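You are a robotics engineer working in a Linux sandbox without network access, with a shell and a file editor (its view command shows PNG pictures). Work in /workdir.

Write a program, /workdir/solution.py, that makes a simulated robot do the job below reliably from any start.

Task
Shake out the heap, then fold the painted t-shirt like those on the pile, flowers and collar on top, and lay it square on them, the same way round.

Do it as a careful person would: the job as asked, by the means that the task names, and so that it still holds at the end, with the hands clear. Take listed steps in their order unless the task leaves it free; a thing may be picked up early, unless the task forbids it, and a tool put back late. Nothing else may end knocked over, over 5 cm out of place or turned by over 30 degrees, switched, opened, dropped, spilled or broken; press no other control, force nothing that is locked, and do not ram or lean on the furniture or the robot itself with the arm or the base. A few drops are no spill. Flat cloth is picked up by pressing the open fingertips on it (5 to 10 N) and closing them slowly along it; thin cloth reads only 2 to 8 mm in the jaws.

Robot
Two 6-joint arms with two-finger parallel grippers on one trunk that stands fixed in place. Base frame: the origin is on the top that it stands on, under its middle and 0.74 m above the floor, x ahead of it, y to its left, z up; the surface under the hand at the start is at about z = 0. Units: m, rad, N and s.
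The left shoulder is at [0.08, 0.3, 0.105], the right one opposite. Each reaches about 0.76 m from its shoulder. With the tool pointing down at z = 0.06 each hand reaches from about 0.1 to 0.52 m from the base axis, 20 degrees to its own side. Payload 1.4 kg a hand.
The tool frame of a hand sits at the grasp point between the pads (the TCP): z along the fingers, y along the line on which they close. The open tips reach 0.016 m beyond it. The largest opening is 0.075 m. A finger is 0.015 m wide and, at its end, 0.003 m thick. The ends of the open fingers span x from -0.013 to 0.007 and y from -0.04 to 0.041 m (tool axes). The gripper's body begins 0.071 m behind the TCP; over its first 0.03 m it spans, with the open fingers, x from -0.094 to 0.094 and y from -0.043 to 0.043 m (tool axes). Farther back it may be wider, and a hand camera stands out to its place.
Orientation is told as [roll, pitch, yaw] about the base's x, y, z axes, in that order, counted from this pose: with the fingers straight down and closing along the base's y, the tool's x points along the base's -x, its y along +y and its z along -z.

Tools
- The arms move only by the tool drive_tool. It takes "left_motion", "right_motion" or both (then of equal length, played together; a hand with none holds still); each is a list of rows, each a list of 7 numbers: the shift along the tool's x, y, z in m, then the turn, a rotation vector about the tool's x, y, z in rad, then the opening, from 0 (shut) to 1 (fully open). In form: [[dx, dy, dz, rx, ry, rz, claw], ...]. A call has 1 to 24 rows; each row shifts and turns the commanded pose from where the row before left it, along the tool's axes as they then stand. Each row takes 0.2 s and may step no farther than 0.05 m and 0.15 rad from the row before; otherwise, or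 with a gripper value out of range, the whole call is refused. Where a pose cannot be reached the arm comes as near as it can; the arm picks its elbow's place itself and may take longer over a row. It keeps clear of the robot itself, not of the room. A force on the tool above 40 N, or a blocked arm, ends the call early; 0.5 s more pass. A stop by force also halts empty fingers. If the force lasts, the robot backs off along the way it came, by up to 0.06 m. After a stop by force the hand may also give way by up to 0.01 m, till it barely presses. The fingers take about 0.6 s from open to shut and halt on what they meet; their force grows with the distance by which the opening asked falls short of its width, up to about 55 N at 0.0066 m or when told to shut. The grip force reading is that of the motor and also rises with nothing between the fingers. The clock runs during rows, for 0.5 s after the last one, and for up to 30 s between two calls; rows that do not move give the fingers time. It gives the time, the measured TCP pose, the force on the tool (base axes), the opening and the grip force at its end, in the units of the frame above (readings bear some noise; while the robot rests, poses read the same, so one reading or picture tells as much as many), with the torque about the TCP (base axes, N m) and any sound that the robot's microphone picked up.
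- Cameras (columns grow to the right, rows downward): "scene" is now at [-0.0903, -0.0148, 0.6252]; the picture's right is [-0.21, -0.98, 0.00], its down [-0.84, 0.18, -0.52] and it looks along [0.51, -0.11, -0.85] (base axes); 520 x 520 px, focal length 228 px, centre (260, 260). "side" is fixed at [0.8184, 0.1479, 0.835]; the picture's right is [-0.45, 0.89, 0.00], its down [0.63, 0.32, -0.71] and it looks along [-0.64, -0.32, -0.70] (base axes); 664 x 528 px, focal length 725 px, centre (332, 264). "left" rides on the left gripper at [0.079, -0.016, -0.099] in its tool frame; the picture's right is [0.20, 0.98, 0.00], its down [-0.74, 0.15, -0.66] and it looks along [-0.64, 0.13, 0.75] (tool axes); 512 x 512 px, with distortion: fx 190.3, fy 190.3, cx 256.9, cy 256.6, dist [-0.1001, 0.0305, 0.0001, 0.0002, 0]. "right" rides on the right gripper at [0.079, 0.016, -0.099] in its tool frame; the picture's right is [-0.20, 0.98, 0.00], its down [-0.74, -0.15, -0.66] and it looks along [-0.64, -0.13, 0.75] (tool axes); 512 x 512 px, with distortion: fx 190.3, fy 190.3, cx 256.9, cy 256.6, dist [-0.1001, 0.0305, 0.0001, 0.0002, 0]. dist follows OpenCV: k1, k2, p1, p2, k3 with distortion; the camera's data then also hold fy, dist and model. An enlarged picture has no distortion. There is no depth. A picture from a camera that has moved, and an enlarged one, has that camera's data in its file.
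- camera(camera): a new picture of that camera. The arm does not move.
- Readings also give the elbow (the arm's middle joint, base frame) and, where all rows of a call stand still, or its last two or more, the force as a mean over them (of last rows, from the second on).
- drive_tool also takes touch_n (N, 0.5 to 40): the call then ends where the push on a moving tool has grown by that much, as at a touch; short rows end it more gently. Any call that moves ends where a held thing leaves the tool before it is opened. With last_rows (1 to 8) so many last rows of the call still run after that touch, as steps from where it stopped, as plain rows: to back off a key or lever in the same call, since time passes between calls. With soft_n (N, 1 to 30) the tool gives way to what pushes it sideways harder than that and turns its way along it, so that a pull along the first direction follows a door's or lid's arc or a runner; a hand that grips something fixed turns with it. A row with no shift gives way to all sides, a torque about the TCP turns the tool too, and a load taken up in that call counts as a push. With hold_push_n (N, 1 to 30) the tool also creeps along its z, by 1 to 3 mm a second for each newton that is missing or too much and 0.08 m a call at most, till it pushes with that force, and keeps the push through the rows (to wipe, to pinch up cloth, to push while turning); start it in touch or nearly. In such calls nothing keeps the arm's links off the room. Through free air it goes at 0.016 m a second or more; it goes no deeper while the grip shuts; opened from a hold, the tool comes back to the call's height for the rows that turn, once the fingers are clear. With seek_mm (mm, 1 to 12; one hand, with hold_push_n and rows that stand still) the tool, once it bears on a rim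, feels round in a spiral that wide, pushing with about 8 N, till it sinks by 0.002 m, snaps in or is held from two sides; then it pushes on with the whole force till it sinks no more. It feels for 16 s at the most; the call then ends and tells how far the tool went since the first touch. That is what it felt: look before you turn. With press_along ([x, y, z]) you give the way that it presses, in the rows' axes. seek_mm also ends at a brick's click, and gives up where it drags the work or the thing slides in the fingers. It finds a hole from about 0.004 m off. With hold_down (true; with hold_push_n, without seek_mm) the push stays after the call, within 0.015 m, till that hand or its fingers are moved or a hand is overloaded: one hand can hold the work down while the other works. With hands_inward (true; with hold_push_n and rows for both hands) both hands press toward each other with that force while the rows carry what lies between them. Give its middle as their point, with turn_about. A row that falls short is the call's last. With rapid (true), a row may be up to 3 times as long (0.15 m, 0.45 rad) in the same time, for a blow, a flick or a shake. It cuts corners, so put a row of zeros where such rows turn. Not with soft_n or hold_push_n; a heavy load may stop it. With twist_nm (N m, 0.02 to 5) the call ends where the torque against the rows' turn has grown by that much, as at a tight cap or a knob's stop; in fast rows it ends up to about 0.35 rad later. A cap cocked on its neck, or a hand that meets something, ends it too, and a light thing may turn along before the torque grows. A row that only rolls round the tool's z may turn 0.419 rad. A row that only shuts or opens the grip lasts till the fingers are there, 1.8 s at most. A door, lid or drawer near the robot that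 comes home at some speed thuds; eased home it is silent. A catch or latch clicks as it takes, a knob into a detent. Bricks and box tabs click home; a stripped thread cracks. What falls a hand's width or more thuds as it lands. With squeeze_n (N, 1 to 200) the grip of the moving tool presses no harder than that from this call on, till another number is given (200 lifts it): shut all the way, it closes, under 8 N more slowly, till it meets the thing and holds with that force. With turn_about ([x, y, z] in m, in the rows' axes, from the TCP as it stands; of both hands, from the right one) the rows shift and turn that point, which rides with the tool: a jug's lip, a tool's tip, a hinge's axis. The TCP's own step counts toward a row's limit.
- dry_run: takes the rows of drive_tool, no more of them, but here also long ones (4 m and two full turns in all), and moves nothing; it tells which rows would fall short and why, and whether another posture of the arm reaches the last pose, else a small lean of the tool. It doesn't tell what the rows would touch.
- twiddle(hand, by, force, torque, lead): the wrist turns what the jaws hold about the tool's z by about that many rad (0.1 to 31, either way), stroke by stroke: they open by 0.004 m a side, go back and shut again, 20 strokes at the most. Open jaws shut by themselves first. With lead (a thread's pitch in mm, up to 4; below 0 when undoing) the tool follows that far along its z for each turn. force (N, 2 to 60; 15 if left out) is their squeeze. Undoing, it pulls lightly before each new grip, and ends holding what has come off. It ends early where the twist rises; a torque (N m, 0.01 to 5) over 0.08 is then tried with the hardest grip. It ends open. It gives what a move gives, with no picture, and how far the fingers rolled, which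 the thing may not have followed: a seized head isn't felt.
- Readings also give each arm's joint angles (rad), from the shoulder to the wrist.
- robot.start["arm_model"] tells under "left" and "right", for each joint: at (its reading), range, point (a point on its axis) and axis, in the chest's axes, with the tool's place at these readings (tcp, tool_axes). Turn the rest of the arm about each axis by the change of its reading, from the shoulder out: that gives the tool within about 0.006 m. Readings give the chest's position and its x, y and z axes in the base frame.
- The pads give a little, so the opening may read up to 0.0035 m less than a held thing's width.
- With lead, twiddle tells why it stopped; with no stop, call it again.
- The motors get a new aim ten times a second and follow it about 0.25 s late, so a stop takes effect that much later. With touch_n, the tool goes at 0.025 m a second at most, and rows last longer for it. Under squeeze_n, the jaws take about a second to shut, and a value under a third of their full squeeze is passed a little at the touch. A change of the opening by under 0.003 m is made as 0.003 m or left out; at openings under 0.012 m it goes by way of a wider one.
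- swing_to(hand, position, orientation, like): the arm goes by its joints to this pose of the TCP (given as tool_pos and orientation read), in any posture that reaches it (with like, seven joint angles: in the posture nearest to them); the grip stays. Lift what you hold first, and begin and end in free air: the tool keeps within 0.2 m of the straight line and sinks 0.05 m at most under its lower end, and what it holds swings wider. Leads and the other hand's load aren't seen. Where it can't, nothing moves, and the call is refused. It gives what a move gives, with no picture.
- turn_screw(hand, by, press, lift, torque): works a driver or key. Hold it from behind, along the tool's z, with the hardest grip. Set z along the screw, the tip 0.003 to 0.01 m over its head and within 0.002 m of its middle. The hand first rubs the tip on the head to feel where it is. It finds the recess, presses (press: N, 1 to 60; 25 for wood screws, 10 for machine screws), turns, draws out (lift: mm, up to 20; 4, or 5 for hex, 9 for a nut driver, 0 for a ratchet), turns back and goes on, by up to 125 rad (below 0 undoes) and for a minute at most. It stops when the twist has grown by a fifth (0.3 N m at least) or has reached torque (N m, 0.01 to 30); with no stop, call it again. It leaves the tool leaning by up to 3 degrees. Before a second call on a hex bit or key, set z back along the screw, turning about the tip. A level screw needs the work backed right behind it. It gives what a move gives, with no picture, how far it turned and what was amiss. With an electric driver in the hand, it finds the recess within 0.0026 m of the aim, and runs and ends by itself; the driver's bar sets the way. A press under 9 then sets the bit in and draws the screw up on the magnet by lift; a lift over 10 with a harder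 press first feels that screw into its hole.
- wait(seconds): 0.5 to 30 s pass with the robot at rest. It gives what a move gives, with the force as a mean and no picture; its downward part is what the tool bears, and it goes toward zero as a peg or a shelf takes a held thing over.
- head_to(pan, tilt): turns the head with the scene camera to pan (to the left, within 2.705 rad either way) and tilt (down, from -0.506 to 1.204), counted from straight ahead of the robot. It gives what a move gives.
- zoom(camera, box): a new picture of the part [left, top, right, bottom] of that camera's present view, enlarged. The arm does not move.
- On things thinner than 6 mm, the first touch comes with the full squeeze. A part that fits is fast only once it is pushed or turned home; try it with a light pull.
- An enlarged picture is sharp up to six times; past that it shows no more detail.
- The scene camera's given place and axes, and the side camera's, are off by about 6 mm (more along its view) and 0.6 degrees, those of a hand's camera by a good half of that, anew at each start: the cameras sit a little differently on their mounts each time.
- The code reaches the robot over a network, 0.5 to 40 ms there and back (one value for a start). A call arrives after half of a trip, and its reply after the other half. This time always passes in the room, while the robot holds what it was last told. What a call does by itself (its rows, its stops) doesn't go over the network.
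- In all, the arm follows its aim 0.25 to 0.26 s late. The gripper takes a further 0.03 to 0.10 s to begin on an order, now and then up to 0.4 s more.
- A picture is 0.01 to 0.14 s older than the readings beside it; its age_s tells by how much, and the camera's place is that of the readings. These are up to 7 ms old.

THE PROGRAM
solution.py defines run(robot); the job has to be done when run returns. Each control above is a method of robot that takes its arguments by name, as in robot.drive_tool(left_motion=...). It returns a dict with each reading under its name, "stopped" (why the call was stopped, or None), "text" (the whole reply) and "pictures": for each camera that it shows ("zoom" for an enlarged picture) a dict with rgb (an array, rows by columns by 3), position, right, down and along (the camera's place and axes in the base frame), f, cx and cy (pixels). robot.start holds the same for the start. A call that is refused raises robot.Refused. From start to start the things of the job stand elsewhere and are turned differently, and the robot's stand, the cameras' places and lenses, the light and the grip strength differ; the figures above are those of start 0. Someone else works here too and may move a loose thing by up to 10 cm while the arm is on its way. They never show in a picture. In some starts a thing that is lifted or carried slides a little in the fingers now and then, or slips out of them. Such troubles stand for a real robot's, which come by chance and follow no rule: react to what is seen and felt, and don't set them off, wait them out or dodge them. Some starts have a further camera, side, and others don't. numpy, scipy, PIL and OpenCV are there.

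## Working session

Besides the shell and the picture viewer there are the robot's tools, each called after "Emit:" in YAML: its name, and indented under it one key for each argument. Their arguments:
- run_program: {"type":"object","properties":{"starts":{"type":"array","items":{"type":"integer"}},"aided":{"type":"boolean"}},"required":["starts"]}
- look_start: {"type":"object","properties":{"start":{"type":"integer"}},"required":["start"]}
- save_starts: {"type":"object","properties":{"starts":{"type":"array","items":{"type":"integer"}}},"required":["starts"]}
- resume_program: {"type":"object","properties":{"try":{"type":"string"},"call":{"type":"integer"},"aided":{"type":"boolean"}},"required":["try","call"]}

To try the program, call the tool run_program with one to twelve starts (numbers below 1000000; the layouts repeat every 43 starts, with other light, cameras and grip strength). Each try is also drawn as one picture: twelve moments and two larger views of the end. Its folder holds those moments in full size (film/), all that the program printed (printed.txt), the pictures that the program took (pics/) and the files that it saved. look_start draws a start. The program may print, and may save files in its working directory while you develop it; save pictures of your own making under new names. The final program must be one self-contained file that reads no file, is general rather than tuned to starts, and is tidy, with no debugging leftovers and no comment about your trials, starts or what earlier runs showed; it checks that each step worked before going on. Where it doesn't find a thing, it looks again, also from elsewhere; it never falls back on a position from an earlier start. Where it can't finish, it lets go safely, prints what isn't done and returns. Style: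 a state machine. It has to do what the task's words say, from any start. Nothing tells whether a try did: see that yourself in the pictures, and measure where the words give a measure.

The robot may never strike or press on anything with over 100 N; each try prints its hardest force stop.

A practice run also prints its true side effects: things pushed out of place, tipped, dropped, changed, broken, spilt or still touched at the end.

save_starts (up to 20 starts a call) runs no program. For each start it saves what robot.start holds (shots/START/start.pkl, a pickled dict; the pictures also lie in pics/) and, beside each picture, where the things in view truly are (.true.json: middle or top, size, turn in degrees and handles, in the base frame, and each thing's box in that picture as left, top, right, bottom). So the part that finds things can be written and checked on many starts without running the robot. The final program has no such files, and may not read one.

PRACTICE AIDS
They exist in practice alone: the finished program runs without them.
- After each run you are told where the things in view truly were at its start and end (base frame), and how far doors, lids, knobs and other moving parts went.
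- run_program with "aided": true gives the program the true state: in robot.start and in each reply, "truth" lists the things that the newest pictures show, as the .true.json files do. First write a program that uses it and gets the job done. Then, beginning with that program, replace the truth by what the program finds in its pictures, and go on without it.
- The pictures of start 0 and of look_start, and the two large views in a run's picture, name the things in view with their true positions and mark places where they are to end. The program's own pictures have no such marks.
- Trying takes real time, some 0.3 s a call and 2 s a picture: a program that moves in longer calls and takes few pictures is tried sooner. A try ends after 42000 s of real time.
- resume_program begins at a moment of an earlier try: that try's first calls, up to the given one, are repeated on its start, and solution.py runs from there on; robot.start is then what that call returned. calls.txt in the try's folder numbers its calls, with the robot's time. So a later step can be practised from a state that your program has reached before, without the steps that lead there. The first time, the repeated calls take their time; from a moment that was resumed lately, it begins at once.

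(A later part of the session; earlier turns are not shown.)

```bash
cd /workdir/dev; cat mk.sh final.sh st.py t39.py pre.py meas.py; ls -d /workdir/*/ ; ls /workdir/runs 2>/dev/null | tail -30
```

```text
#!/bin/bash
cd /workdir/dev; cat p[0-9].py hook.py "$@" > ../solution.py; python3 -m py_compile ../solution.py && echo built
#!/bin/bash
cd /workdir/dev; (cat p[0-9].py; printf '\n\ndef run(robot):\n    Job(robot).run()\n') > ../solution.py; python3 -m py_compile ../solution.py && echo clean build
"""Load a kept state into a Job on the stand-in: j=state('059_start0/k005_judge')"""
import sys,os,pickle,numpy as np,builtins
from fake import Fake
os.makedirs('/tmp/000_start0',exist_ok=True);_d=os.getcwd();os.chdir('/tmp/000_start0');sys.path.insert(0,'/workdir')
import solution as S
from solution import *
os.chdir(_d);S.print=print=builtins.print;S.keep=lambda *a:None
def state(name,cls=None):
    run,pk=name.split('/');st=int(run.split('start')[1]);k=pickle.load(open(f'/workdir/runs/{name}.pkl','rb'))
    r=Fake(st);r.o=dict(k['arms']['reply']);r.o['truth']=k['truth'];r.start=dict(r.o);r.truth=k['truth'];r.n=0;r.clock=0
    r.shirt=lambda:None
    c=pickle.load(open(f'/workdir/runs/{run}/cal.pkl','rb'));r.zoom=lambda **_:dict(pictures={'zoom':k['pic']},text='');r.pic=c['whole']
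    os.chdir('/tmp/000_start0');j=(cls or S.Dev).resumed(r,run,pk);os.chdir(_d);j.true=next((t for t in k['truth'] or [] if t['name'].startswith('painted t')),None)
    return j
"""dry-run states from kept looks: t39.py name..."""
from st import *
import traceback
Arms.play=S._play
for n in sys.argv[1:]:
    j=state(n);print('=====',n);f=j.judge
    try:
        for i in range(3):
            j.state=f.__name__;print('STATE',j.state);f=f()
            if i==0: print('misfit',round(j.lie.misfit*1000,1))
            if f.__name__ in('judge','inspect'): break
    except Setback as e: print('SETBACK',e)
"""top views of the looks before each stacking in a clean run"""
from st import *
import glob,json,re
from mont import mont
def load(f):
    p={k:np.array(v) if isinstance(v,list) else v for k,v in json.load(open(f[:-3]+'json')).items()};p['rgb']=cv2.imread(f)[...,::-1].copy();return p
if __name__=='__main__':
  ims=[];g=Grid((0.05,0.55),(-0.4,0.28),0.0015)
  for run in sys.argv[1:]:
    fs=sorted(glob.glob(run+'/pics/*.png'),key=lambda f:int(f.split('/')[-1].split('_')[0]));k=''.join('z' if 'zoom' in f else 's' if 'scene' in f else '-' for f in fs)
    for n,m in list(enumerate(re.finditer('szszszs',k)))[1:]:
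        got=[]
        for f in fs[m.start()-1:m.start()-7:-1]:
            im=top_view(load(f),g,0.015)[0];b,gr=hues(im);yel=((b<-0.2)&(gr>0.08))
            cl=blobs(morph((b>0.5)|yel,cv2.MORPH_OPEN,2),3000);c=min(cl,key=lambda c:norm(g.xy[c].mean(0)-[0.28,-0.05]));A=g.area(c);mid=g.xy[c].mean(0)
            r=0.24 if A>0.06 else 0.17;im=top_view(load(f),Grid((mid[0]-r,mid[0]+r),(mid[1]-r,mid[1]+r),r/150),0.015)[0]
            im=np.ascontiguousarray(np.clip(im[...,::-1]*1.25,0,255).astype('u1'));cv2.putText(im,run.split('start')[1]+f'.{n} '+f.split('/')[-1][:3],(5,22),0,0.7,(0,0,255),2);got.insert(0,im)
            if A>0.06: break
        ims+=[got[0],got[1],got[-1]]
  mont(ims,'m.png',9,220)
"""measure the ends of a clean run against the true pile: meas.py 099"""
from st import *
import glob,json,importlib
from mont import mont
R=sys.argv[1];T=importlib.import_module('truth'+R).T;G=Gauge.GRID;ref=np.load('ref.npy').astype('f4')
def load(f):
    p={k:np.array(v) if isinstance(v,list) else v for k,v in json.load(open(f[:-3]+'json')).items()};p['rgb']=cv2.imread(f)[...,::-1].copy();return p
def triples(run):
    fs=sorted(glob.glob(run+'/pics/*.png'),key=lambda f:int(f.split('/')[-1].split('_')[0]));k=''.join('z' if 'zoom' in f else 's' if 'scene' in f else '-' for f in fs)
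    import re
    return [[fs[m.start()+i] for i in(1,3,5)] for m in re.finditer('szszszs',k)]
ims=[]
for s,(p0,p1,mid,oc,neck) in T.items():
    tr=triples(f'../runs/{R}_start{s}');first=[load(f) for f in tr[0]]
    cells=lambda p:at(np.array(p[:2])+spun(G.xy,np.radians(np.array(p[2]))),0.042)
    errs=[];top=(np.abs(G.xy)<[0.075,0.095]).all(-1);g=Gauge.__new__(Gauge)
    b,_=hues(Gauge.colours(first[0],cells(p0),np.zeros(6)));tb=np.median(b[b<np.percentile(b,40)])
    for pic in first:
        def yel(t,blur):
            b,gr=hues(Gauge.colours(pic,cells(p0),np.r_[0.01*(t-1),0,0,0]));y=(1/(1+np.exp((b-tb+0.1)*8)))*(1/(1+np.exp((0.12-gr)*40)))*(np.abs(G.xy)<0.1).all(-1)
            return cv2.GaussianBlur(y.astype('f4')-ref,(0,0),blur)[top]
        t=np.ones(3)
        for blur in(10,5,2): t=least_squares(yel,t,diff_step=0.03,max_nfev=10,args=(blur,)).x
        errs.append(np.r_[0.01*(t-1),0,0,0])
    for i in(1,2):
        f=lambda t:g.texture(g.light(first[i],cells(p0),errs[i]+np.r_[0.01*(t-1),0,0,0])-g.light(first[0],cells(p0),errs[0]),2)[top]
        errs[i]=errs[i]+np.r_[0.01*(least_squares(f,np.ones(3),diff_step=0.03,max_nfev=8).x-1),0,0,0]
    for n,fs in list(enumerate(tr))[1 if 'all' in sys.argv else -1:]:
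        last=[load(f) for f in fs];final=n==len(tr)-1
        pile=Pile.__new__(Pile);pile.middle,pile.angle,pile.size,pile.flowers=np.array(p1[:2]),np.radians(p1[2]),np.array([.189,.229]),np.array([[-.003,-.042]])
        eye=Eye.__new__(Eye);eye.table_blue=tb;g.eye,g.pile,g.errors=eye,pile,errs;g.pictures=lambda:(last,cells(p1),last[0]['position'])
        pts,y=g.measure();v=Verdict(pile,pts,y);own=lambda c:(np.array(c)-pile.middle)@pile.axes
        print(s,n,'off',(v.offsets*1000).round(),'size',((v.offsets[:2]+v.offsets[2:])*1000).round(),'bulge',(v.bulges*1000).round(),'fill',round(v.fill,2),'top',round(v.top,3),*(('mid',(own(mid)*1000).round(),'neck',(own(neck)*1000).round()) if final else ()))
        H=Grid((-0.16,0.16),(-0.16,0.16),0.002);o=np.argsort(pts[:,2]);k=np.round(H.cell(pts[o])).astype(int).clip(0,H.shape[0]-1)
        h=np.zeros(H.shape);h[k[:,0],k[:,1]]=pts[o,2];h=np.where(h>0,h,cv2.dilate(h,np.ones((3,3))))
        im=cv2.applyColorMap(((h-0.02)/0.09*255).clip(0,255).astype('u1'),cv2.COLORMAP_TURBO)*(h>0)[...,None];yy=k[y[o]];im[yy[:,0],yy[:,1]]=255;im=cv2.resize(im,None,fx=3,fy=3,interpolation=0)
        Q=lambda c:np.round(3*H.cell(c)[...,::-1]+1).astype('i4');sq=np.array([[1,1],[1,-1],[-1,-1],[-1,1]])
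        cv2.polylines(im,[Q(sq*pile.size/2)],True,(255,255,255),1);cv2.polylines(im,[Q(sq*(pile.size/2+0.025))],True,(0,0,255),1)
        if final: cv2.circle(im,Q(own(neck)).tolist(),4,(255,0,255),-1)
        cv2.putText(im,f'{s}.{n}',(5,22),0,0.8,(255,255,255),2);ims.append(im)
mont(ims,'m.png',5,390)
/workdir/__pycache__/
/workdir/dev/
/workdir/pics/
/workdir/runs/
/workdir/shots/
/workdir/start0/
092_start1
093_start9
094_start1
095_start1
096_start9
097_start17
097_start19
097_start2
097_start24
097_start29
097_start4
097_start8
098_start0
098_start1
098_start11
098_start16
098_start18
098_start3
098_start32
098_start7
099_start33
099_start34
099_start35
099_start36
099_start37
099_start38
099_start39
099_start40
099_start41
099_start42
```

```bash
cd /workdir/dev; cat ../runs/099_start37/printed.txt | uniq -c | head -40; ls ../runs/091_start20/ | head -40; grep -n "no room" ../runs/09[0-8]_*/printed.txt | head -20; sed -n 80,257p p1.py
```

```text
     54 spread: the hands have no room for the next move
      1 Not done: the shirt is not folded
cal.pkl
calls.txt
film
film.png
k001_judge.jpg
k001_judge.pkl
k002_shake_out.jpg
k002_shake_out.pkl
k003_judge.jpg
k003_judge.pkl
k004_shake_out.jpg
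k004_shake_out.pkl
k005_judge.jpg
k005_judge.pkl
k006_shake_out.jpg
k006_shake_out.pkl
k007_judge.jpg
k007_judge.pkl
k008_judge.jpg
k008_judge.pkl
k009_judge.jpg
k009_judge.pkl
k010_judge.jpg
k010_judge.pkl
k011_shake_out.jpg
k011_shake_out.pkl
k012_judge.jpg
k012_judge.pkl
log.txt
pics
printed.txt
solution.py
UPPER_ARM, FOREARM, FOREARM_BEND, WRIST = 0.264, 0.2522, 0.2402, 0.074
TIP = np.array([0.002, 0.0, 0.016])
WRIST_TO_TIP = np.array([0.044, 0.0, 0.1663]) + TIP
JOINT_LOW = np.array([-2.5, -1.536, 0.5, -1.536, -1.536, -2.059])
JOINT_HIGH = np.array([2.5, 2.059, 3.054, 1.536, 1.536, 2.059])
STIFFNESS = np.array([80.0, 80.0, 80.0, 10.0, 10.0, 10.0])
OPENING = 0.075


def inverse(hand, point, axes):
    """Joint angles for one pose or a stack of them; a straight elbow if too far."""
    wrist = point - axes @ WRIST_TO_TIP
    dx, dy = wrist[..., 0] - BASE[hand][0], wrist[..., 1] - BASE[hand][1]
    swing = np.arctan2(dy, dx)
    m = turn(2, -swing) @ axes
    pitch = (np.arctan2(m[..., 0, 2], m[..., 2, 2]) + 1.2) % (2 * np.pi) - 1.2
    out = np.hypot(dx, dy) - SHOULDER[0] - WRIST * np.sin(pitch)
    up = wrist[..., 2] - SHOULDER[1] - WRIST * np.cos(pitch)
    bend = np.arccos(np.clip((out ** 2 + up ** 2 - UPPER_ARM ** 2 - FOREARM ** 2)
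                             / (2 * UPPER_ARM * FOREARM), -1, 1))
    shoulder = np.arctan2(out, up) - np.arctan2(FOREARM * np.sin(bend), UPPER_ARM + FOREARM * np.cos(bend))
    elbow = bend + FOREARM_BEND
    return np.stack([swing, shoulder, elbow, pitch - shoulder - elbow,
                     -np.arcsin(np.clip(m[..., 1, 2], -1, 1)),
                     np.arctan2(m[..., 1, 0], m[..., 1, 1])], -1)


# Balls wrap each arm from foot to wrist and then the hand: motor, plate, camera stalk, camera, fingers and tips.
HAND = np.array([(-0.046, 0.0, -0.135, 0.036), *[(x, y, -0.092, 0.028) for x in (-0.075, -0.018) for y in (-0.025, 0.025)],
                 (0.035, -0.011, -0.128, 0.016), (0.085, -0.017, -0.125, 0.019), (-0.017, 0.0, -0.056, 0.037), (0.0, 0.0, -0.006, 0.012)])
BALLS = np.r_[0.095, 0.046, 0.035, 0.065, 0.05, 0.05, 0.04, 0.05, 0.038, 0.04, HAND[:, 3]]
# The robot keeps its elbows a little farther from the other arm than from anything else.
BERTHS = BALLS + np.pad([0.006, 0.012], (3, len(BALLS) - 5))
# The camera's pole and the plates that the arms stand on.
TRUNK = np.array([(0.0, 0.0, 0.02, 0.085), (-0.01, 0.0, 0.08, 0.065), (-0.025, 0.0, 0.16, 0.055), (-0.04, 0.0, 0.24, 0.04),
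                  (-0.055, 0.0, 0.32, 0.035), (0.065, 0.225, 0.0, 0.07), (0.065, -0.225, 0.0, 0.07)])


def forward(hand, q):
    """Fingertip point, tool axes and the middles of the balls that wrap the arm from foot to tip."""
    swing = q[..., 0]

    def link(length, angle):
        return length * np.stack([np.sin(angle) * np.cos(swing), np.sin(angle) * np.sin(swing), np.cos(angle)], -1)

    fore = q[..., 1] + q[..., 2]
    pitch = fore + q[..., 3]
    axes = turn(2, swing) @ turn(1, pitch) @ turn(0, q[..., 4]) @ turn(2, q[..., 5])
    shoulder = at(BASE[hand], SHOULDER[1]) + link(SHOULDER[0], np.pi / 2 + 0 * swing)
    elbow = shoulder + link(UPPER_ARM, q[..., 1])
    hump = elbow + link(0.04, fore - np.pi / 2)
    end = elbow + link(FOREARM, fore - FOREARM_BEND)
    wrist = end + link(WRIST, pitch)
    tip = wrist + axes @ WRIST_TO_TIP
    balls = [at(BASE[hand], 0.02) + 0 * tip, shoulder, (2 * shoulder + elbow) / 3, (shoulder + 2 * elbow) / 3,
             hump, (2 * hump + end) / 3, (hump + 2 * end) / 3, end, wrist, wrist + link(0.06, pitch - np.pi / 2)]
    return tip, axes, np.concatenate([np.stack(balls, -2), tip[..., None, :] + HAND[:, :3] * [1, SIDE[hand], 1] @ axes.swapaxes(-1, -2)], -2)


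def gap(these, their_radii, those, radii):
    """The least gap between two sets of balls."""
    squares = (these ** 2).sum(-1)[..., None] + (those ** 2).sum(-1)[..., None, :] - 2 * these @ those.swapaxes(-1, -2)
    return (np.sqrt(np.abs(squares)) - (their_radii[:, None] + radii)).min((-1, -2))


def apart(left, right):
    """The least gap between the two arms in these poses."""
    balls = [forward(hand, inverse(hand, *pose))[2] for hand, pose in zip(HANDS, (left, right))]
    return gap(balls[0], BERTHS, balls[1], BERTHS)


def crowding(left, right):
    """Zero where the two arms keep well clear of each other, else a measure of how near they come."""
    return 1.5 * (0.026 - apart(left, right)).clip(0)


class Room:
    """The table top as four edges, and the walls that stand along some of them."""
    SHELF_DEPTH, SHELF_HEIGHT = 0.115, 0.435

    def __init__(self, normals, offsets, walled):
        self.normals, self.offsets, self.walled = normals, offsets, walled
        self.hemmed_in = {hand: self.from_walls(BASE[hand]) < 0.25 for hand in HANDS}
        self.pile = None

    def from_walls(self, xy):
        return (self.offsets - xy @ self.normals.T)[..., self.walled].min(-1, initial=1.0)

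    def inside(self, xy):
        """How far points lie inside the table's edges."""
        return (self.offsets - np.asarray(xy)[..., :2] @ self.normals.T).min(-1)

    def clearance(self, balls):
        """The least gap between the arm and a wall, or a shelf that the wall may carry."""
        apart = self.offsets[self.walled] - balls[..., 4:, :2] @ self.normals[self.walled].T
        beside, below = apart - self.SHELF_DEPTH, self.SHELF_HEIGHT - balls[..., 4:, 2:]
        shelf = np.where((beside > 0) & (below > 0), np.hypot(beside, below), np.maximum(beside, below))
        return (np.minimum(apart - 0.02, shelf) - BALLS[4:, None]).min((-1, -2), initial=1.0)

    def fault(self, hand, point, axes):
        """Zero where the arm can take a pose in safety, else a measure of what is amiss."""
        q = inverse(hand, point, axes)
        tip, _, balls = forward(hand, q)
        limits = np.maximum(JOINT_LOW + 0.05 - q, q - JOINT_HIGH + 0.05).clip(0).sum(-1)
        limits += self.hemmed_in[hand] * (-q[..., 1]).clip(0)
        low = (BALLS[4:-1] - 0.005 + np.minimum(point[..., 2:], 0) - balls[..., 4:-1, 2]).clip(0).max(-1)
        if self.pile:
            low += (BALLS[7:-2] - self.pile.clearance(balls[..., 7:-2, :])).clip(0).max(-1)
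        own = np.minimum(gap(balls[..., 7:, :], BALLS[7:], balls[..., :4, :], BALLS[:4]) - 0.02,
                         gap(balls[..., 4:, :], BALLS[4:], TRUNK[:, :3], TRUNK[:, 3]) - 0.005)
        outward = point[..., :2] - BASE[hand]
        folded = (0.07 - ((balls[..., 8, :2] - BASE[hand]) * outward).sum(-1) / (norm(outward) + 1e-6)).clip(0)
        return (folded + 0.3 * limits + (norm(tip - point) - 1e-4).clip(0) + low
                + 2 * (0.02 - self.clearance(balls)).clip(0) + (-own).clip(0) + (0.13 - norm(outward)).clip(0))

    def lean(self, hand, point, angles):
        """The attitude leant in or out as little as lets the arm reach the point, and the fault left."""
        angles = np.clip(angles, [-1.2, -1.3, -1.9], [2.2, 1.3, 1.9])
        if self.fault(hand, point, tool_axes(hand, point, angles)) == 0:
            return angles, 0.0
        options = np.tile(angles, (90, 1))
        options[:, 0] = np.linspace(-0.8, 2.0, 90)
        faults = self.fault(hand, point, tool_axes(hand, point, options))
        best = np.argmin(faults * 200 + np.abs(options[:, 0] - angles[0]))
        return options[best], faults[best]

    def lean_along(self, hand, points, angles):
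        """The attitudes along a way, leant smoothly in or out where reach and walls demand it."""
        if self.fault(hand, points, tool_axes(hand, points, angles))[1:].max() < 1e-3:
            return angles
        leans = np.arange(-20, 21) * 0.04
        options = angles[:, None] + leans[:, None] * [1, 0, 0]
        costs = 200 * self.fault(hand, points[:, None], tool_axes(hand, points[:, None], options)) + np.abs(leans)
        costs[0, leans != 0] = np.inf
        costs[-1] *= 20
        change = np.abs(leans[:, None] - leans)
        change = np.where(change < 0.13, 10 * change ** 2, np.inf)
        for i in range(1, len(costs)):
            costs[i] += (costs[i - 1] + change).min(1)
        picks = [costs[-1].argmin()]
        for row in costs[-2::-1]:
            picks.append((row + change[picks[-1]]).argmin())
        return options[np.arange(len(points)), picks[::-1]]


def tool_axes(hand, point, angles):
    """Tool axes from an attitude: outward tilt, sideways tilt and roll in the arm's own plane."""
    angles = np.asarray(angles, float)
    return (turn(2, bearing(np.asarray(point)[..., :2] - BASE[hand])) @ turn(1, np.pi - angles[..., 0])
            @ turn(0, angles[..., 1]) @ turn(2, angles[..., 2]))


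def attitude(hand, point, axes):
    m = turn(2, -bearing(np.asarray(point)[..., :2] - BASE[hand])) @ axes
    return np.stack([np.arctan2(m[..., 0, 2], -m[..., 2, 2]), -np.arcsin(np.clip(m[..., 1, 2], -1, 1)),
                     np.arctan2(m[..., 1, 0], m[..., 1, 1])], -1)


class Reach:
    """A table of how hard it is for each hand to bring its fingertips to a point."""
    LOW, STEP, SHAPE = np.array([-0.06, -0.57, 0.0]), np.array([0.025, 0.025, 0.06]), (33, 47, 12)

    def __init__(self, room):
        points = self.LOW + self.STEP * np.moveaxis(np.indices(self.SHAPE), 0, -1)
        self.costs = {}
        for hand in HANDS:
            costs = np.full(self.SHAPE, 10.0)
            for tilt in np.arange(-0.64, 1.9, 0.08):
                axes = tool_axes(hand, points, [tilt, 0, 0])
                awkward = 1.5 * (abs(tilt) - 0.3 - 4 * points[..., 2]).clip(0)
                hopeful = (costs > awkward) & (inverse(hand, points, axes)[..., 3] < JOINT_HIGH[3])
                faults = room.fault(hand, points[hopeful], axes[hopeful])
                costs[hopeful] = np.minimum(costs[hopeful], awkward[hopeful] + 100 * faults)
            self.costs[hand] = costs

    def cost(self, hand, points):
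        cells = np.moveaxis((points - self.LOW) / self.STEP, -1, 0)
        return ndimage.map_coordinates(self.costs[hand], cells.reshape(3, -1), order=1, cval=10).reshape(cells.shape[1:])
```

```bash
cd /workdir/dev; cat fake.py hook.py e3.py e5.py | head -330; nproc
```

```text
"""A kinematic stand-in robot for catching plain programming errors before a real try."""
import pickle,sys,os,numpy as np,cv2
from scipy.spatial.transform import Rotation as Rot
class Fake:
    class Refused(Exception): pass
    def __init__(s,start,pic=None):
        s.start=pickle.load(open(f'/workdir/shots/{start}/start.pkl','rb'));s.start['truth']=__import__('json').load(open(f'/workdir/shots/{start}/pics/000_scene.true.json'))['things'];s.o=dict(s.start);s.pic=pic or s.start['pictures']['scene'];s.t=0;g=sorted(__import__('glob').glob(f'/workdir/runs/*_start{start}/k002_heap.pkl'));s.pic=pickle.load(open(g[0],'rb'))['pic'] if g else s.pic;s.cmd={}
    def head_to(s,**k): return dict(s.o)
    def wait(s,**k): return dict(s.o)
    def camera(s,**k): return dict(pictures={k['camera']:s.pic},text='')
    def zoom(s,camera,box):
        k=520/(box[2]-box[0]);p=dict(s.pic)
        p['rgb']=cv2.warpAffine(p['rgb'],np.array([[k,0,-box[0]*k],[0,k,-box[1]*k]]),(520,520));p['f']*=k;p['cx']=(p['cx']-box[0])*k;p['cy']=(p['cy']-box[1])*k
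        return dict(pictures={'zoom':p},text='')
    def drive_tool(s,**k):
        D=np.diag([-1.,1,-1]);m=3 if k.get('rapid') else 1
        for h in('left','right'):
            if h+'_motion' not in k: continue
            p=np.array(s.cmd.get(h,s.o[h+'_tool_pos']));R=Rot.from_euler('xyz',s.o[h+'_orientation']).as_matrix()@D
            assert 1<=len(k[h+'_motion'])<=24
            for r in k[h+'_motion']:
                assert np.linalg.norm(r[:3])<=0.05*m and np.linalg.norm(r[3:6])<=0.15*m,r
                p=p+R@r[:3];R=R@Rot.from_rotvec(r[3:6]).as_matrix()
            
            s.cmd[h]=p.copy();p[2]=max(p[2],0.016);s.o[h+'_tool_pos']=p.round(4).tolist();s.o[h+'_orientation']=Rot.from_matrix(R@D).as_euler('xyz').tolist();s.o[h+'_grip_width']=round(max(0.003,r[6]*0.075),4)
            n=len(k[h+'_motion'])
        s.t+=0.5+0.2*n;s.o['clock']=round(s.t,1)
        return dict(s.o)
if __name__=='__main__':
    st=int(sys.argv[1]);d=f'/tmp/fake_start{st}';os.makedirs(d,exist_ok=True);os.chdir(d)
    for f in os.listdir(d): os.remove(f)
    sys.path.insert(0,'/workdir');import solution
    solution.run(Fake(st))


# ================================================================ development hooks
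import builtins, os, re, time, pickle
np.set_printoptions(precision=3, suppress=True, linewidth=220)
_log = open('log.txt', 'w', buffering=1)
def print(*a, **k): builtins.print(*a, file=_log, **k)
START = int(re.findall(r'start(\d+)', os.getcwd())[-1])
class Spy:
    def __init__(s, robot):
        s._r = robot; s.start = robot.start; s.Refused = robot.Refused; s.n = 0; s.clock = 0; s.truth = robot.start.get('truth'); s.t0 = time.time()
    def __getattr__(s, name):
        def call(**k):
            t = time.time(); out = getattr(s._r, name)(**k); s.n += 1
            if out.get('truth'): s.truth = out['truth']
            if 'clock' in out:
                extra = [l for l in out['text'].split('\n') if not l.startswith(('left_', 'right_', 'chest', 'clock', 'head', 'stops so')) and 'joints allow' not in l]
                hs = [h for h in HANDS if h + '_motion' in k]
                print(f'  [{s.n} {name} wall {time.time()-t:.0f} dt {out["clock"]-s.clock:.1f} t {out["clock"]}]', *[f'{h[0].upper()} {out[h+"_tool_pos"]} F{out[h+"_wrist_force"]} w {out[h+"_grip_width"]}' for h in hs], *(['!!', extra] if extra else []))
                s.clock = out['clock']
            return out
        return call
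    def shirt(s):
        return next((t for t in s.truth or [] if t['name'].startswith('painted t')), None)
_count = [0]
def keep(name, im, obj=None):
    _count[0] += 1
    f = f'k{_count[0]:03d}_{name}'
    print('KEEP', f, obj['n'] if obj else '')
    cv2.imwrite(f + '.jpg', im[..., ::-1], [cv2.IMWRITE_JPEG_QUALITY, 92])
    if obj: pickle.dump(obj, open(f + '.pkl', 'wb'))
def _mark(im,g,lie):
    P=lambda c:np.round(g.cell(c)[...,::-1]).astype(np.int32)
    for p in P(lie.placed(lie.fit,lie.RIM)): cv2.circle(im,tuple(p.tolist()),1,(255,255,0),-1)
def _plain(o,skip): return {k:v for k,v in vars(o).items() if k not in skip}
class Dev(Job):
    def __init__(s,robot):
        s.robot=robot;super().__init__(robot);s.state='start'
    @classmethod
    def resumed(cls,robot,run,pkl):
        c=pickle.load(open(f'/workdir/runs/{run}/cal.pkl','rb'));d=pickle.load(open(f'/workdir/runs/{run}/{pkl}.pkl','rb'));pickle.dump(c,open('cal.pkl','wb'))
        def init(e,robot):
            e.robot=robot;e.error,e.table_blue,e.whole=c['err'],c['tb'],c['whole'];r=c['room'];e.room=Room(r['normals'],r['offsets'],r['walled'])
            if not c.get('v2'): e.error=(e.error.reshape(2,3)@camera_axes(e.whole)).ravel()
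        Eye.__init__=init
        if 'arms' in d: robot.start=dict(d['arms']['reply'])
        s=cls(robot);robot.n=d['n'];s.arms.error=c['aerr'];s.pile=Pile.__new__(Pile);vars(s.pile).update(d['pile']);s.pile.eye=s.eye;s.room.pile=s.pile;s.pile.covered=False
        if 'arms' in d: vars(s.arms).update(d['arms']);vars(s).update(d['job'])
        else:
            for h in HANDS: s.arms.rests[h]=s.arms.pose(h);s.arms.jaw[h]=0.04
        if 'gauge' in c: s.gauge=Gauge.__new__(Gauge);vars(s.gauge).update(c['gauge'],eye=s.eye,pile=s.pile)
        return s
    def regauge(s):
        if not s.gauge:
            s.gauge=Gauge(s.eye,s.pile);c=pickle.load(open('cal.pkl','rb'));c['gauge']=_plain(s.gauge,['eye','pile']);pickle.dump(c,open('cal.pkl','wb'))
    def relief(s,pts,yellow):
        G=Grid((-0.16,0.16),(-0.16,0.16),0.002);o=np.argsort(pts[:,2]);k=np.round(G.cell(pts[o])).astype(int).clip(0,G.shape[0]-1)
        h=np.zeros(G.shape);h[k[:,0],k[:,1]]=pts[o,2];h=np.where(h>0,h,cv2.dilate(h,np.ones((3,3))))
        im=cv2.applyColorMap(((h-0.02)/0.09*255).clip(0,255).astype('u1'),cv2.COLORMAP_TURBO)[...,::-1]*(h>0)[...,None]
        y=k[yellow[o]];im[y[:,0],y[:,1]]=255;im=cv2.resize(im,None,fx=3,fy=3,interpolation=0)
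        Q=lambda c:np.round(3*G.cell((np.array(c)[...,:2]-s.pile.middle)@s.pile.axes)[...,::-1]+1).astype('i4');t=s.robot.shirt()
        if t:
            T=sorted([x for x in s.robot.truth if x['name'].startswith('folded')],key=lambda x:-x['centre'][2])[0]
            cv2.polylines(im,[Q(np.array(T['centre'][:2])+spun(np.array([[1,1],[1,-1],[-1,-1],[-1,1]])*[.0945,.1145],np.radians(np.array(T['yaw']))))],True,(255,255,255),1)
            for q in t['corners']+[t['neck']]: cv2.circle(im,Q(q).tolist(),4,(255,0,255),-1)
            for q in t['own_corners']: cv2.circle(im,Q(q).tolist(),4,(0,0,0),1)
        keep('relief',im);pickle.dump((pts,yellow,s.robot.truth,_plain(s.pile,['eye']),s.G),open(f'k{_count[0]:03d}_relief.pkl','wb'))
    def look(s):
        g=super().look();t=s.robot.shirt()
        im=g.view.rgb.copy();P=lambda c:tuple(s.grid.cell(c)[::-1].astype(int).tolist())
        for c,d,_ in g.corners: cv2.circle(im,P(c),7,(255,0,255),1)
        cv2.drawContours(im,cv2.findContours(s.pile.mask(s.grid).astype('u1'),0,1)[0],-1,(0,255,0),1)
        txt=''
        if s.state=='judge' and s.grid.area(g.mask)>0.05:
            lie=Lie(g);_mark(im,s.grid,lie);txt=f'{lie.misfit*1000:.1f}'
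        if t:
            for i,c in enumerate(t['own_corners']+[t['neck']]): cv2.circle(im,P(c),3,[(255,0,0),(255,0,0),(0,255,0),(0,255,0),(255,255,255)][i],-1)
            print('TRUTH',t['own_corners'],t['neck'],t['lies_open'],t['top_z'])
        print('LOOK',s.state,txt,'area',round(s.grid.area(g.mask),3),'pile',s.pile.middle,round(np.degrees(s.pile.angle)))
        im=im[70:440,110:530].copy();cv2.putText(im,f's{START} {txt}',(290,16),0,0.55,(200,0,0),2)
        s.save(im,g.view.picture)
        return g
    def save(s,im,pic):
        keep(s.state,im,dict(pic=pic,truth=s.robot.truth,pile=_plain(s.pile,['eye']),n=s.robot.n,
            arms=dict(_plain(s.arms,['robot','room','reach']),reply={k:v for k,v in s.arms.reply.items() if k!='pictures'}),job={k:v for k,v in vars(s).items() if k in('collar','folds','holds','holding','tugs')}))
    def survey(s):
        out=super().survey();eye,arms=s.eye,s.arms
        pickle.dump(dict(err=eye.error,aerr=arms.error,tb=eye.table_blue,room=_plain(eye.room,['pile']),whole=eye.whole,pile=_plain(s.pile,['eye']),v2=True,gauge=_plain(s.gauge,['eye','pile'])),open('cal.pkl','wb'))
        return out
    def site(s,*a):
        t=time.process_time();o=super().site(*a);print('SITE',list(a[0]),o[0].origin,np.degrees(o[0].angle).round(),round(o[1],2),'cpu',round(time.process_time()-t,2));return o
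    def snap(s,name='hang'):
        keep(name,s.robot.camera(camera='scene')['pictures']['scene']['rgb'][:400,60:460])
    def shake(s,*a):
        super().shake(*a)
        if len(s.holding)==2 and SNAP: s.snap()
    def tauten(s,g,*a):
        o=super().tauten(g,*a);print('SPAN',round(o+norm(g['left'][0]-g['right'][0]),3),[attitude(h,*g[h][:2]).round(1).tolist() for h in HANDS],'w',[s.arms.width(h) for h in HANDS]);return o
    def judge(s):
        o=super().judge()
        if s.folds>=2: b=s.box;print('BOX',b.frame.origin,np.degrees(b.frame.angle).round(),np.round([2*b.width,2*b.length,b.fill,b.bulge],3))
        return o
    def hanging(s):
        p=np.mean([s.arms.pose(h)[0] for h in s.holding],0)
        keep('carry',s.eye.close_up([p+[x,y,z] for x in(-.15,.15) for y in(-.15,.15) for z in(0.03,-0.3)])['rgb'])
    def inspect(s):
        s.arms.park();pic=s.eye.view(s.pile.middle,0.22).picture;t=s.robot.shirt()
        if t:
            P=sorted([x for x in s.robot.truth if x['name'].startswith('folded')],key=lambda x:-x['centre'][2])[0];A=turn(2,np.radians(P['yaw']))[:2,:2]
            o=lambda c:(1000*np.r_[(np.array(c[:2])-P['centre'][:2])@A,c[2]]).round().astype(int).tolist()
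            print('FINAL',t);print('OWN corners',[o(c) for c in t['corners']],'neck',o(t['neck']),'hem,cuffs',[o(c) for c in t['own_corners']],'top',t['top_z'],'est',o([*s.pile.middle,0]))
        s.save(pic['rgb'],pic);G=s.gauge.pictures();s.gauge.pictures=lambda:G;m=s.gauge.measure();del s.gauge.pictures;s.G=G;s.relief(*m);s.gauge.measure=lambda:m
        try: o=super().inspect()
        finally: del s.gauge.measure
        v=s.verdict;print('CHECK off',(v.offsets*1000).round(),'bulge',(v.bulges*1000).round(),np.round(list(v.measures.values()),1),'OK' if o is None else 'REDO')
        return o
    def pinch(s,grips,*a,**k):
        print('PINCH',{h:(p[:2],attitude(h,p,R).round(2)) for h,(p,R) in grips.items()});super().pinch(grips,*a,**k)
        if s.state in CAMS: s.cams()
    def best_course(s,*a):
        o=super().best_course(*a)
        if s.state=='fold_half':
            A=turn(2,s.box.frame.angle)
            for h,g in o[1].items():
                R=o[2][-3][h][1];print('  LANDING',h,'x',round(s.box.frame.own(g.point)[0],3),'closing',(g.axes[:,1]@A).round(2),'collar dir',(R@g.axes.T@A[:,1]@A).round(2),'fingers',(R[:,2]@A).round(2))
        return o
    def cams(s):
        keep('cams',np.hstack([s.robot.camera(camera=h)['pictures'][h]['rgb'][100:400,160:360] for h in HANDS]))
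    def release(s,*h,**k):
        if s.state in CAMS: s.cams()
        super().release(*h,**k)
_plan,_best,_play=Arms.plan,Arms.choose,Arms.play
_faults=[]
def _logged(s,legs,*a):
    out=_plan(s,legs,*a);_faults.append((round(float(out[2]),3),{h:w[-1][0].round(2) for h,w in out[0].items()}))
    return out
def _moved(s,routes,**k):
    _faults.clear()
    try: return _best(s,routes,**k)
    finally:
        if _faults[-1][0]>0.004: print('  faults',[f for f,_ in _faults],_faults[0][1])
def _played(s,ways,*a):
    _play(s,ways,*a);print('  [lag',*[(1000*(s.aim(h)[0]-s.pose(h)[0])).round() for h in ways],'tip',*[s.pose(h)[0] for h in ways],0)
Arms.plan,Arms.choose,Arms.play=_logged,_moved,_played
SNAP=True;CAMS=()
def drive(job,state,steps,until=()):
    import traceback
    for _ in range(steps):
        if state is None or state.__name__ in until: break
        job.state=state.__name__;print('STATE',job.state,'call',job.robot.n,'t',job.robot.clock,'wall',round(time.time()-job.robot.t0))
        try: state=state()
        except Setback as e:
            print('SETBACK',e);job.failed.append(state);state=job.recover if job.failed.count(state)<8 else None
        except Exception:
            print(traceback.format_exc());break
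        if time.time()-job.robot.t0>WALL and job.state=='judge' and state.__name__ not in LATE: break
WALL=6000;LATE=('fold_half','stack','inspect')
RUN=int((re.findall(r'(\d+)_start',os.getcwd()) or [0])[-1])
SNAP=False;WALL=4500
class X(Dev):
    def judge(s):
        o=super().judge()
        if s.folds>1 and o!=s.inspect: keep('top',s.eye.view(s.sight.middle,0.24 if s.folds<3 else 0.17).picture['rgb'])
        return o
    def shot(s):
        p=np.mean([s.arms.pose(h)[0] for h in HANDS],0);P=[at(p[:2]+[x,y],z) for x in(-.2,.2) for y in(-.22,.18) for z in(0,0.1)]
        keep('carry',s.eye.close_up(P)['rgb'])
    def stack(s):
        def move(*legs):
            if len(legs)<5: return Arms.move(s.arms,*legs)
            for part in(legs[:-2],legs[-2:]): Arms.move(s.arms,*part);s.shot()
        s.arms.move=move
        try: return super().stack()
        finally: del s.arms.move
def run(robot):
    job=X(Spy(robot))
    drive(job,job.survey,70,until=('take_off',))
2
```

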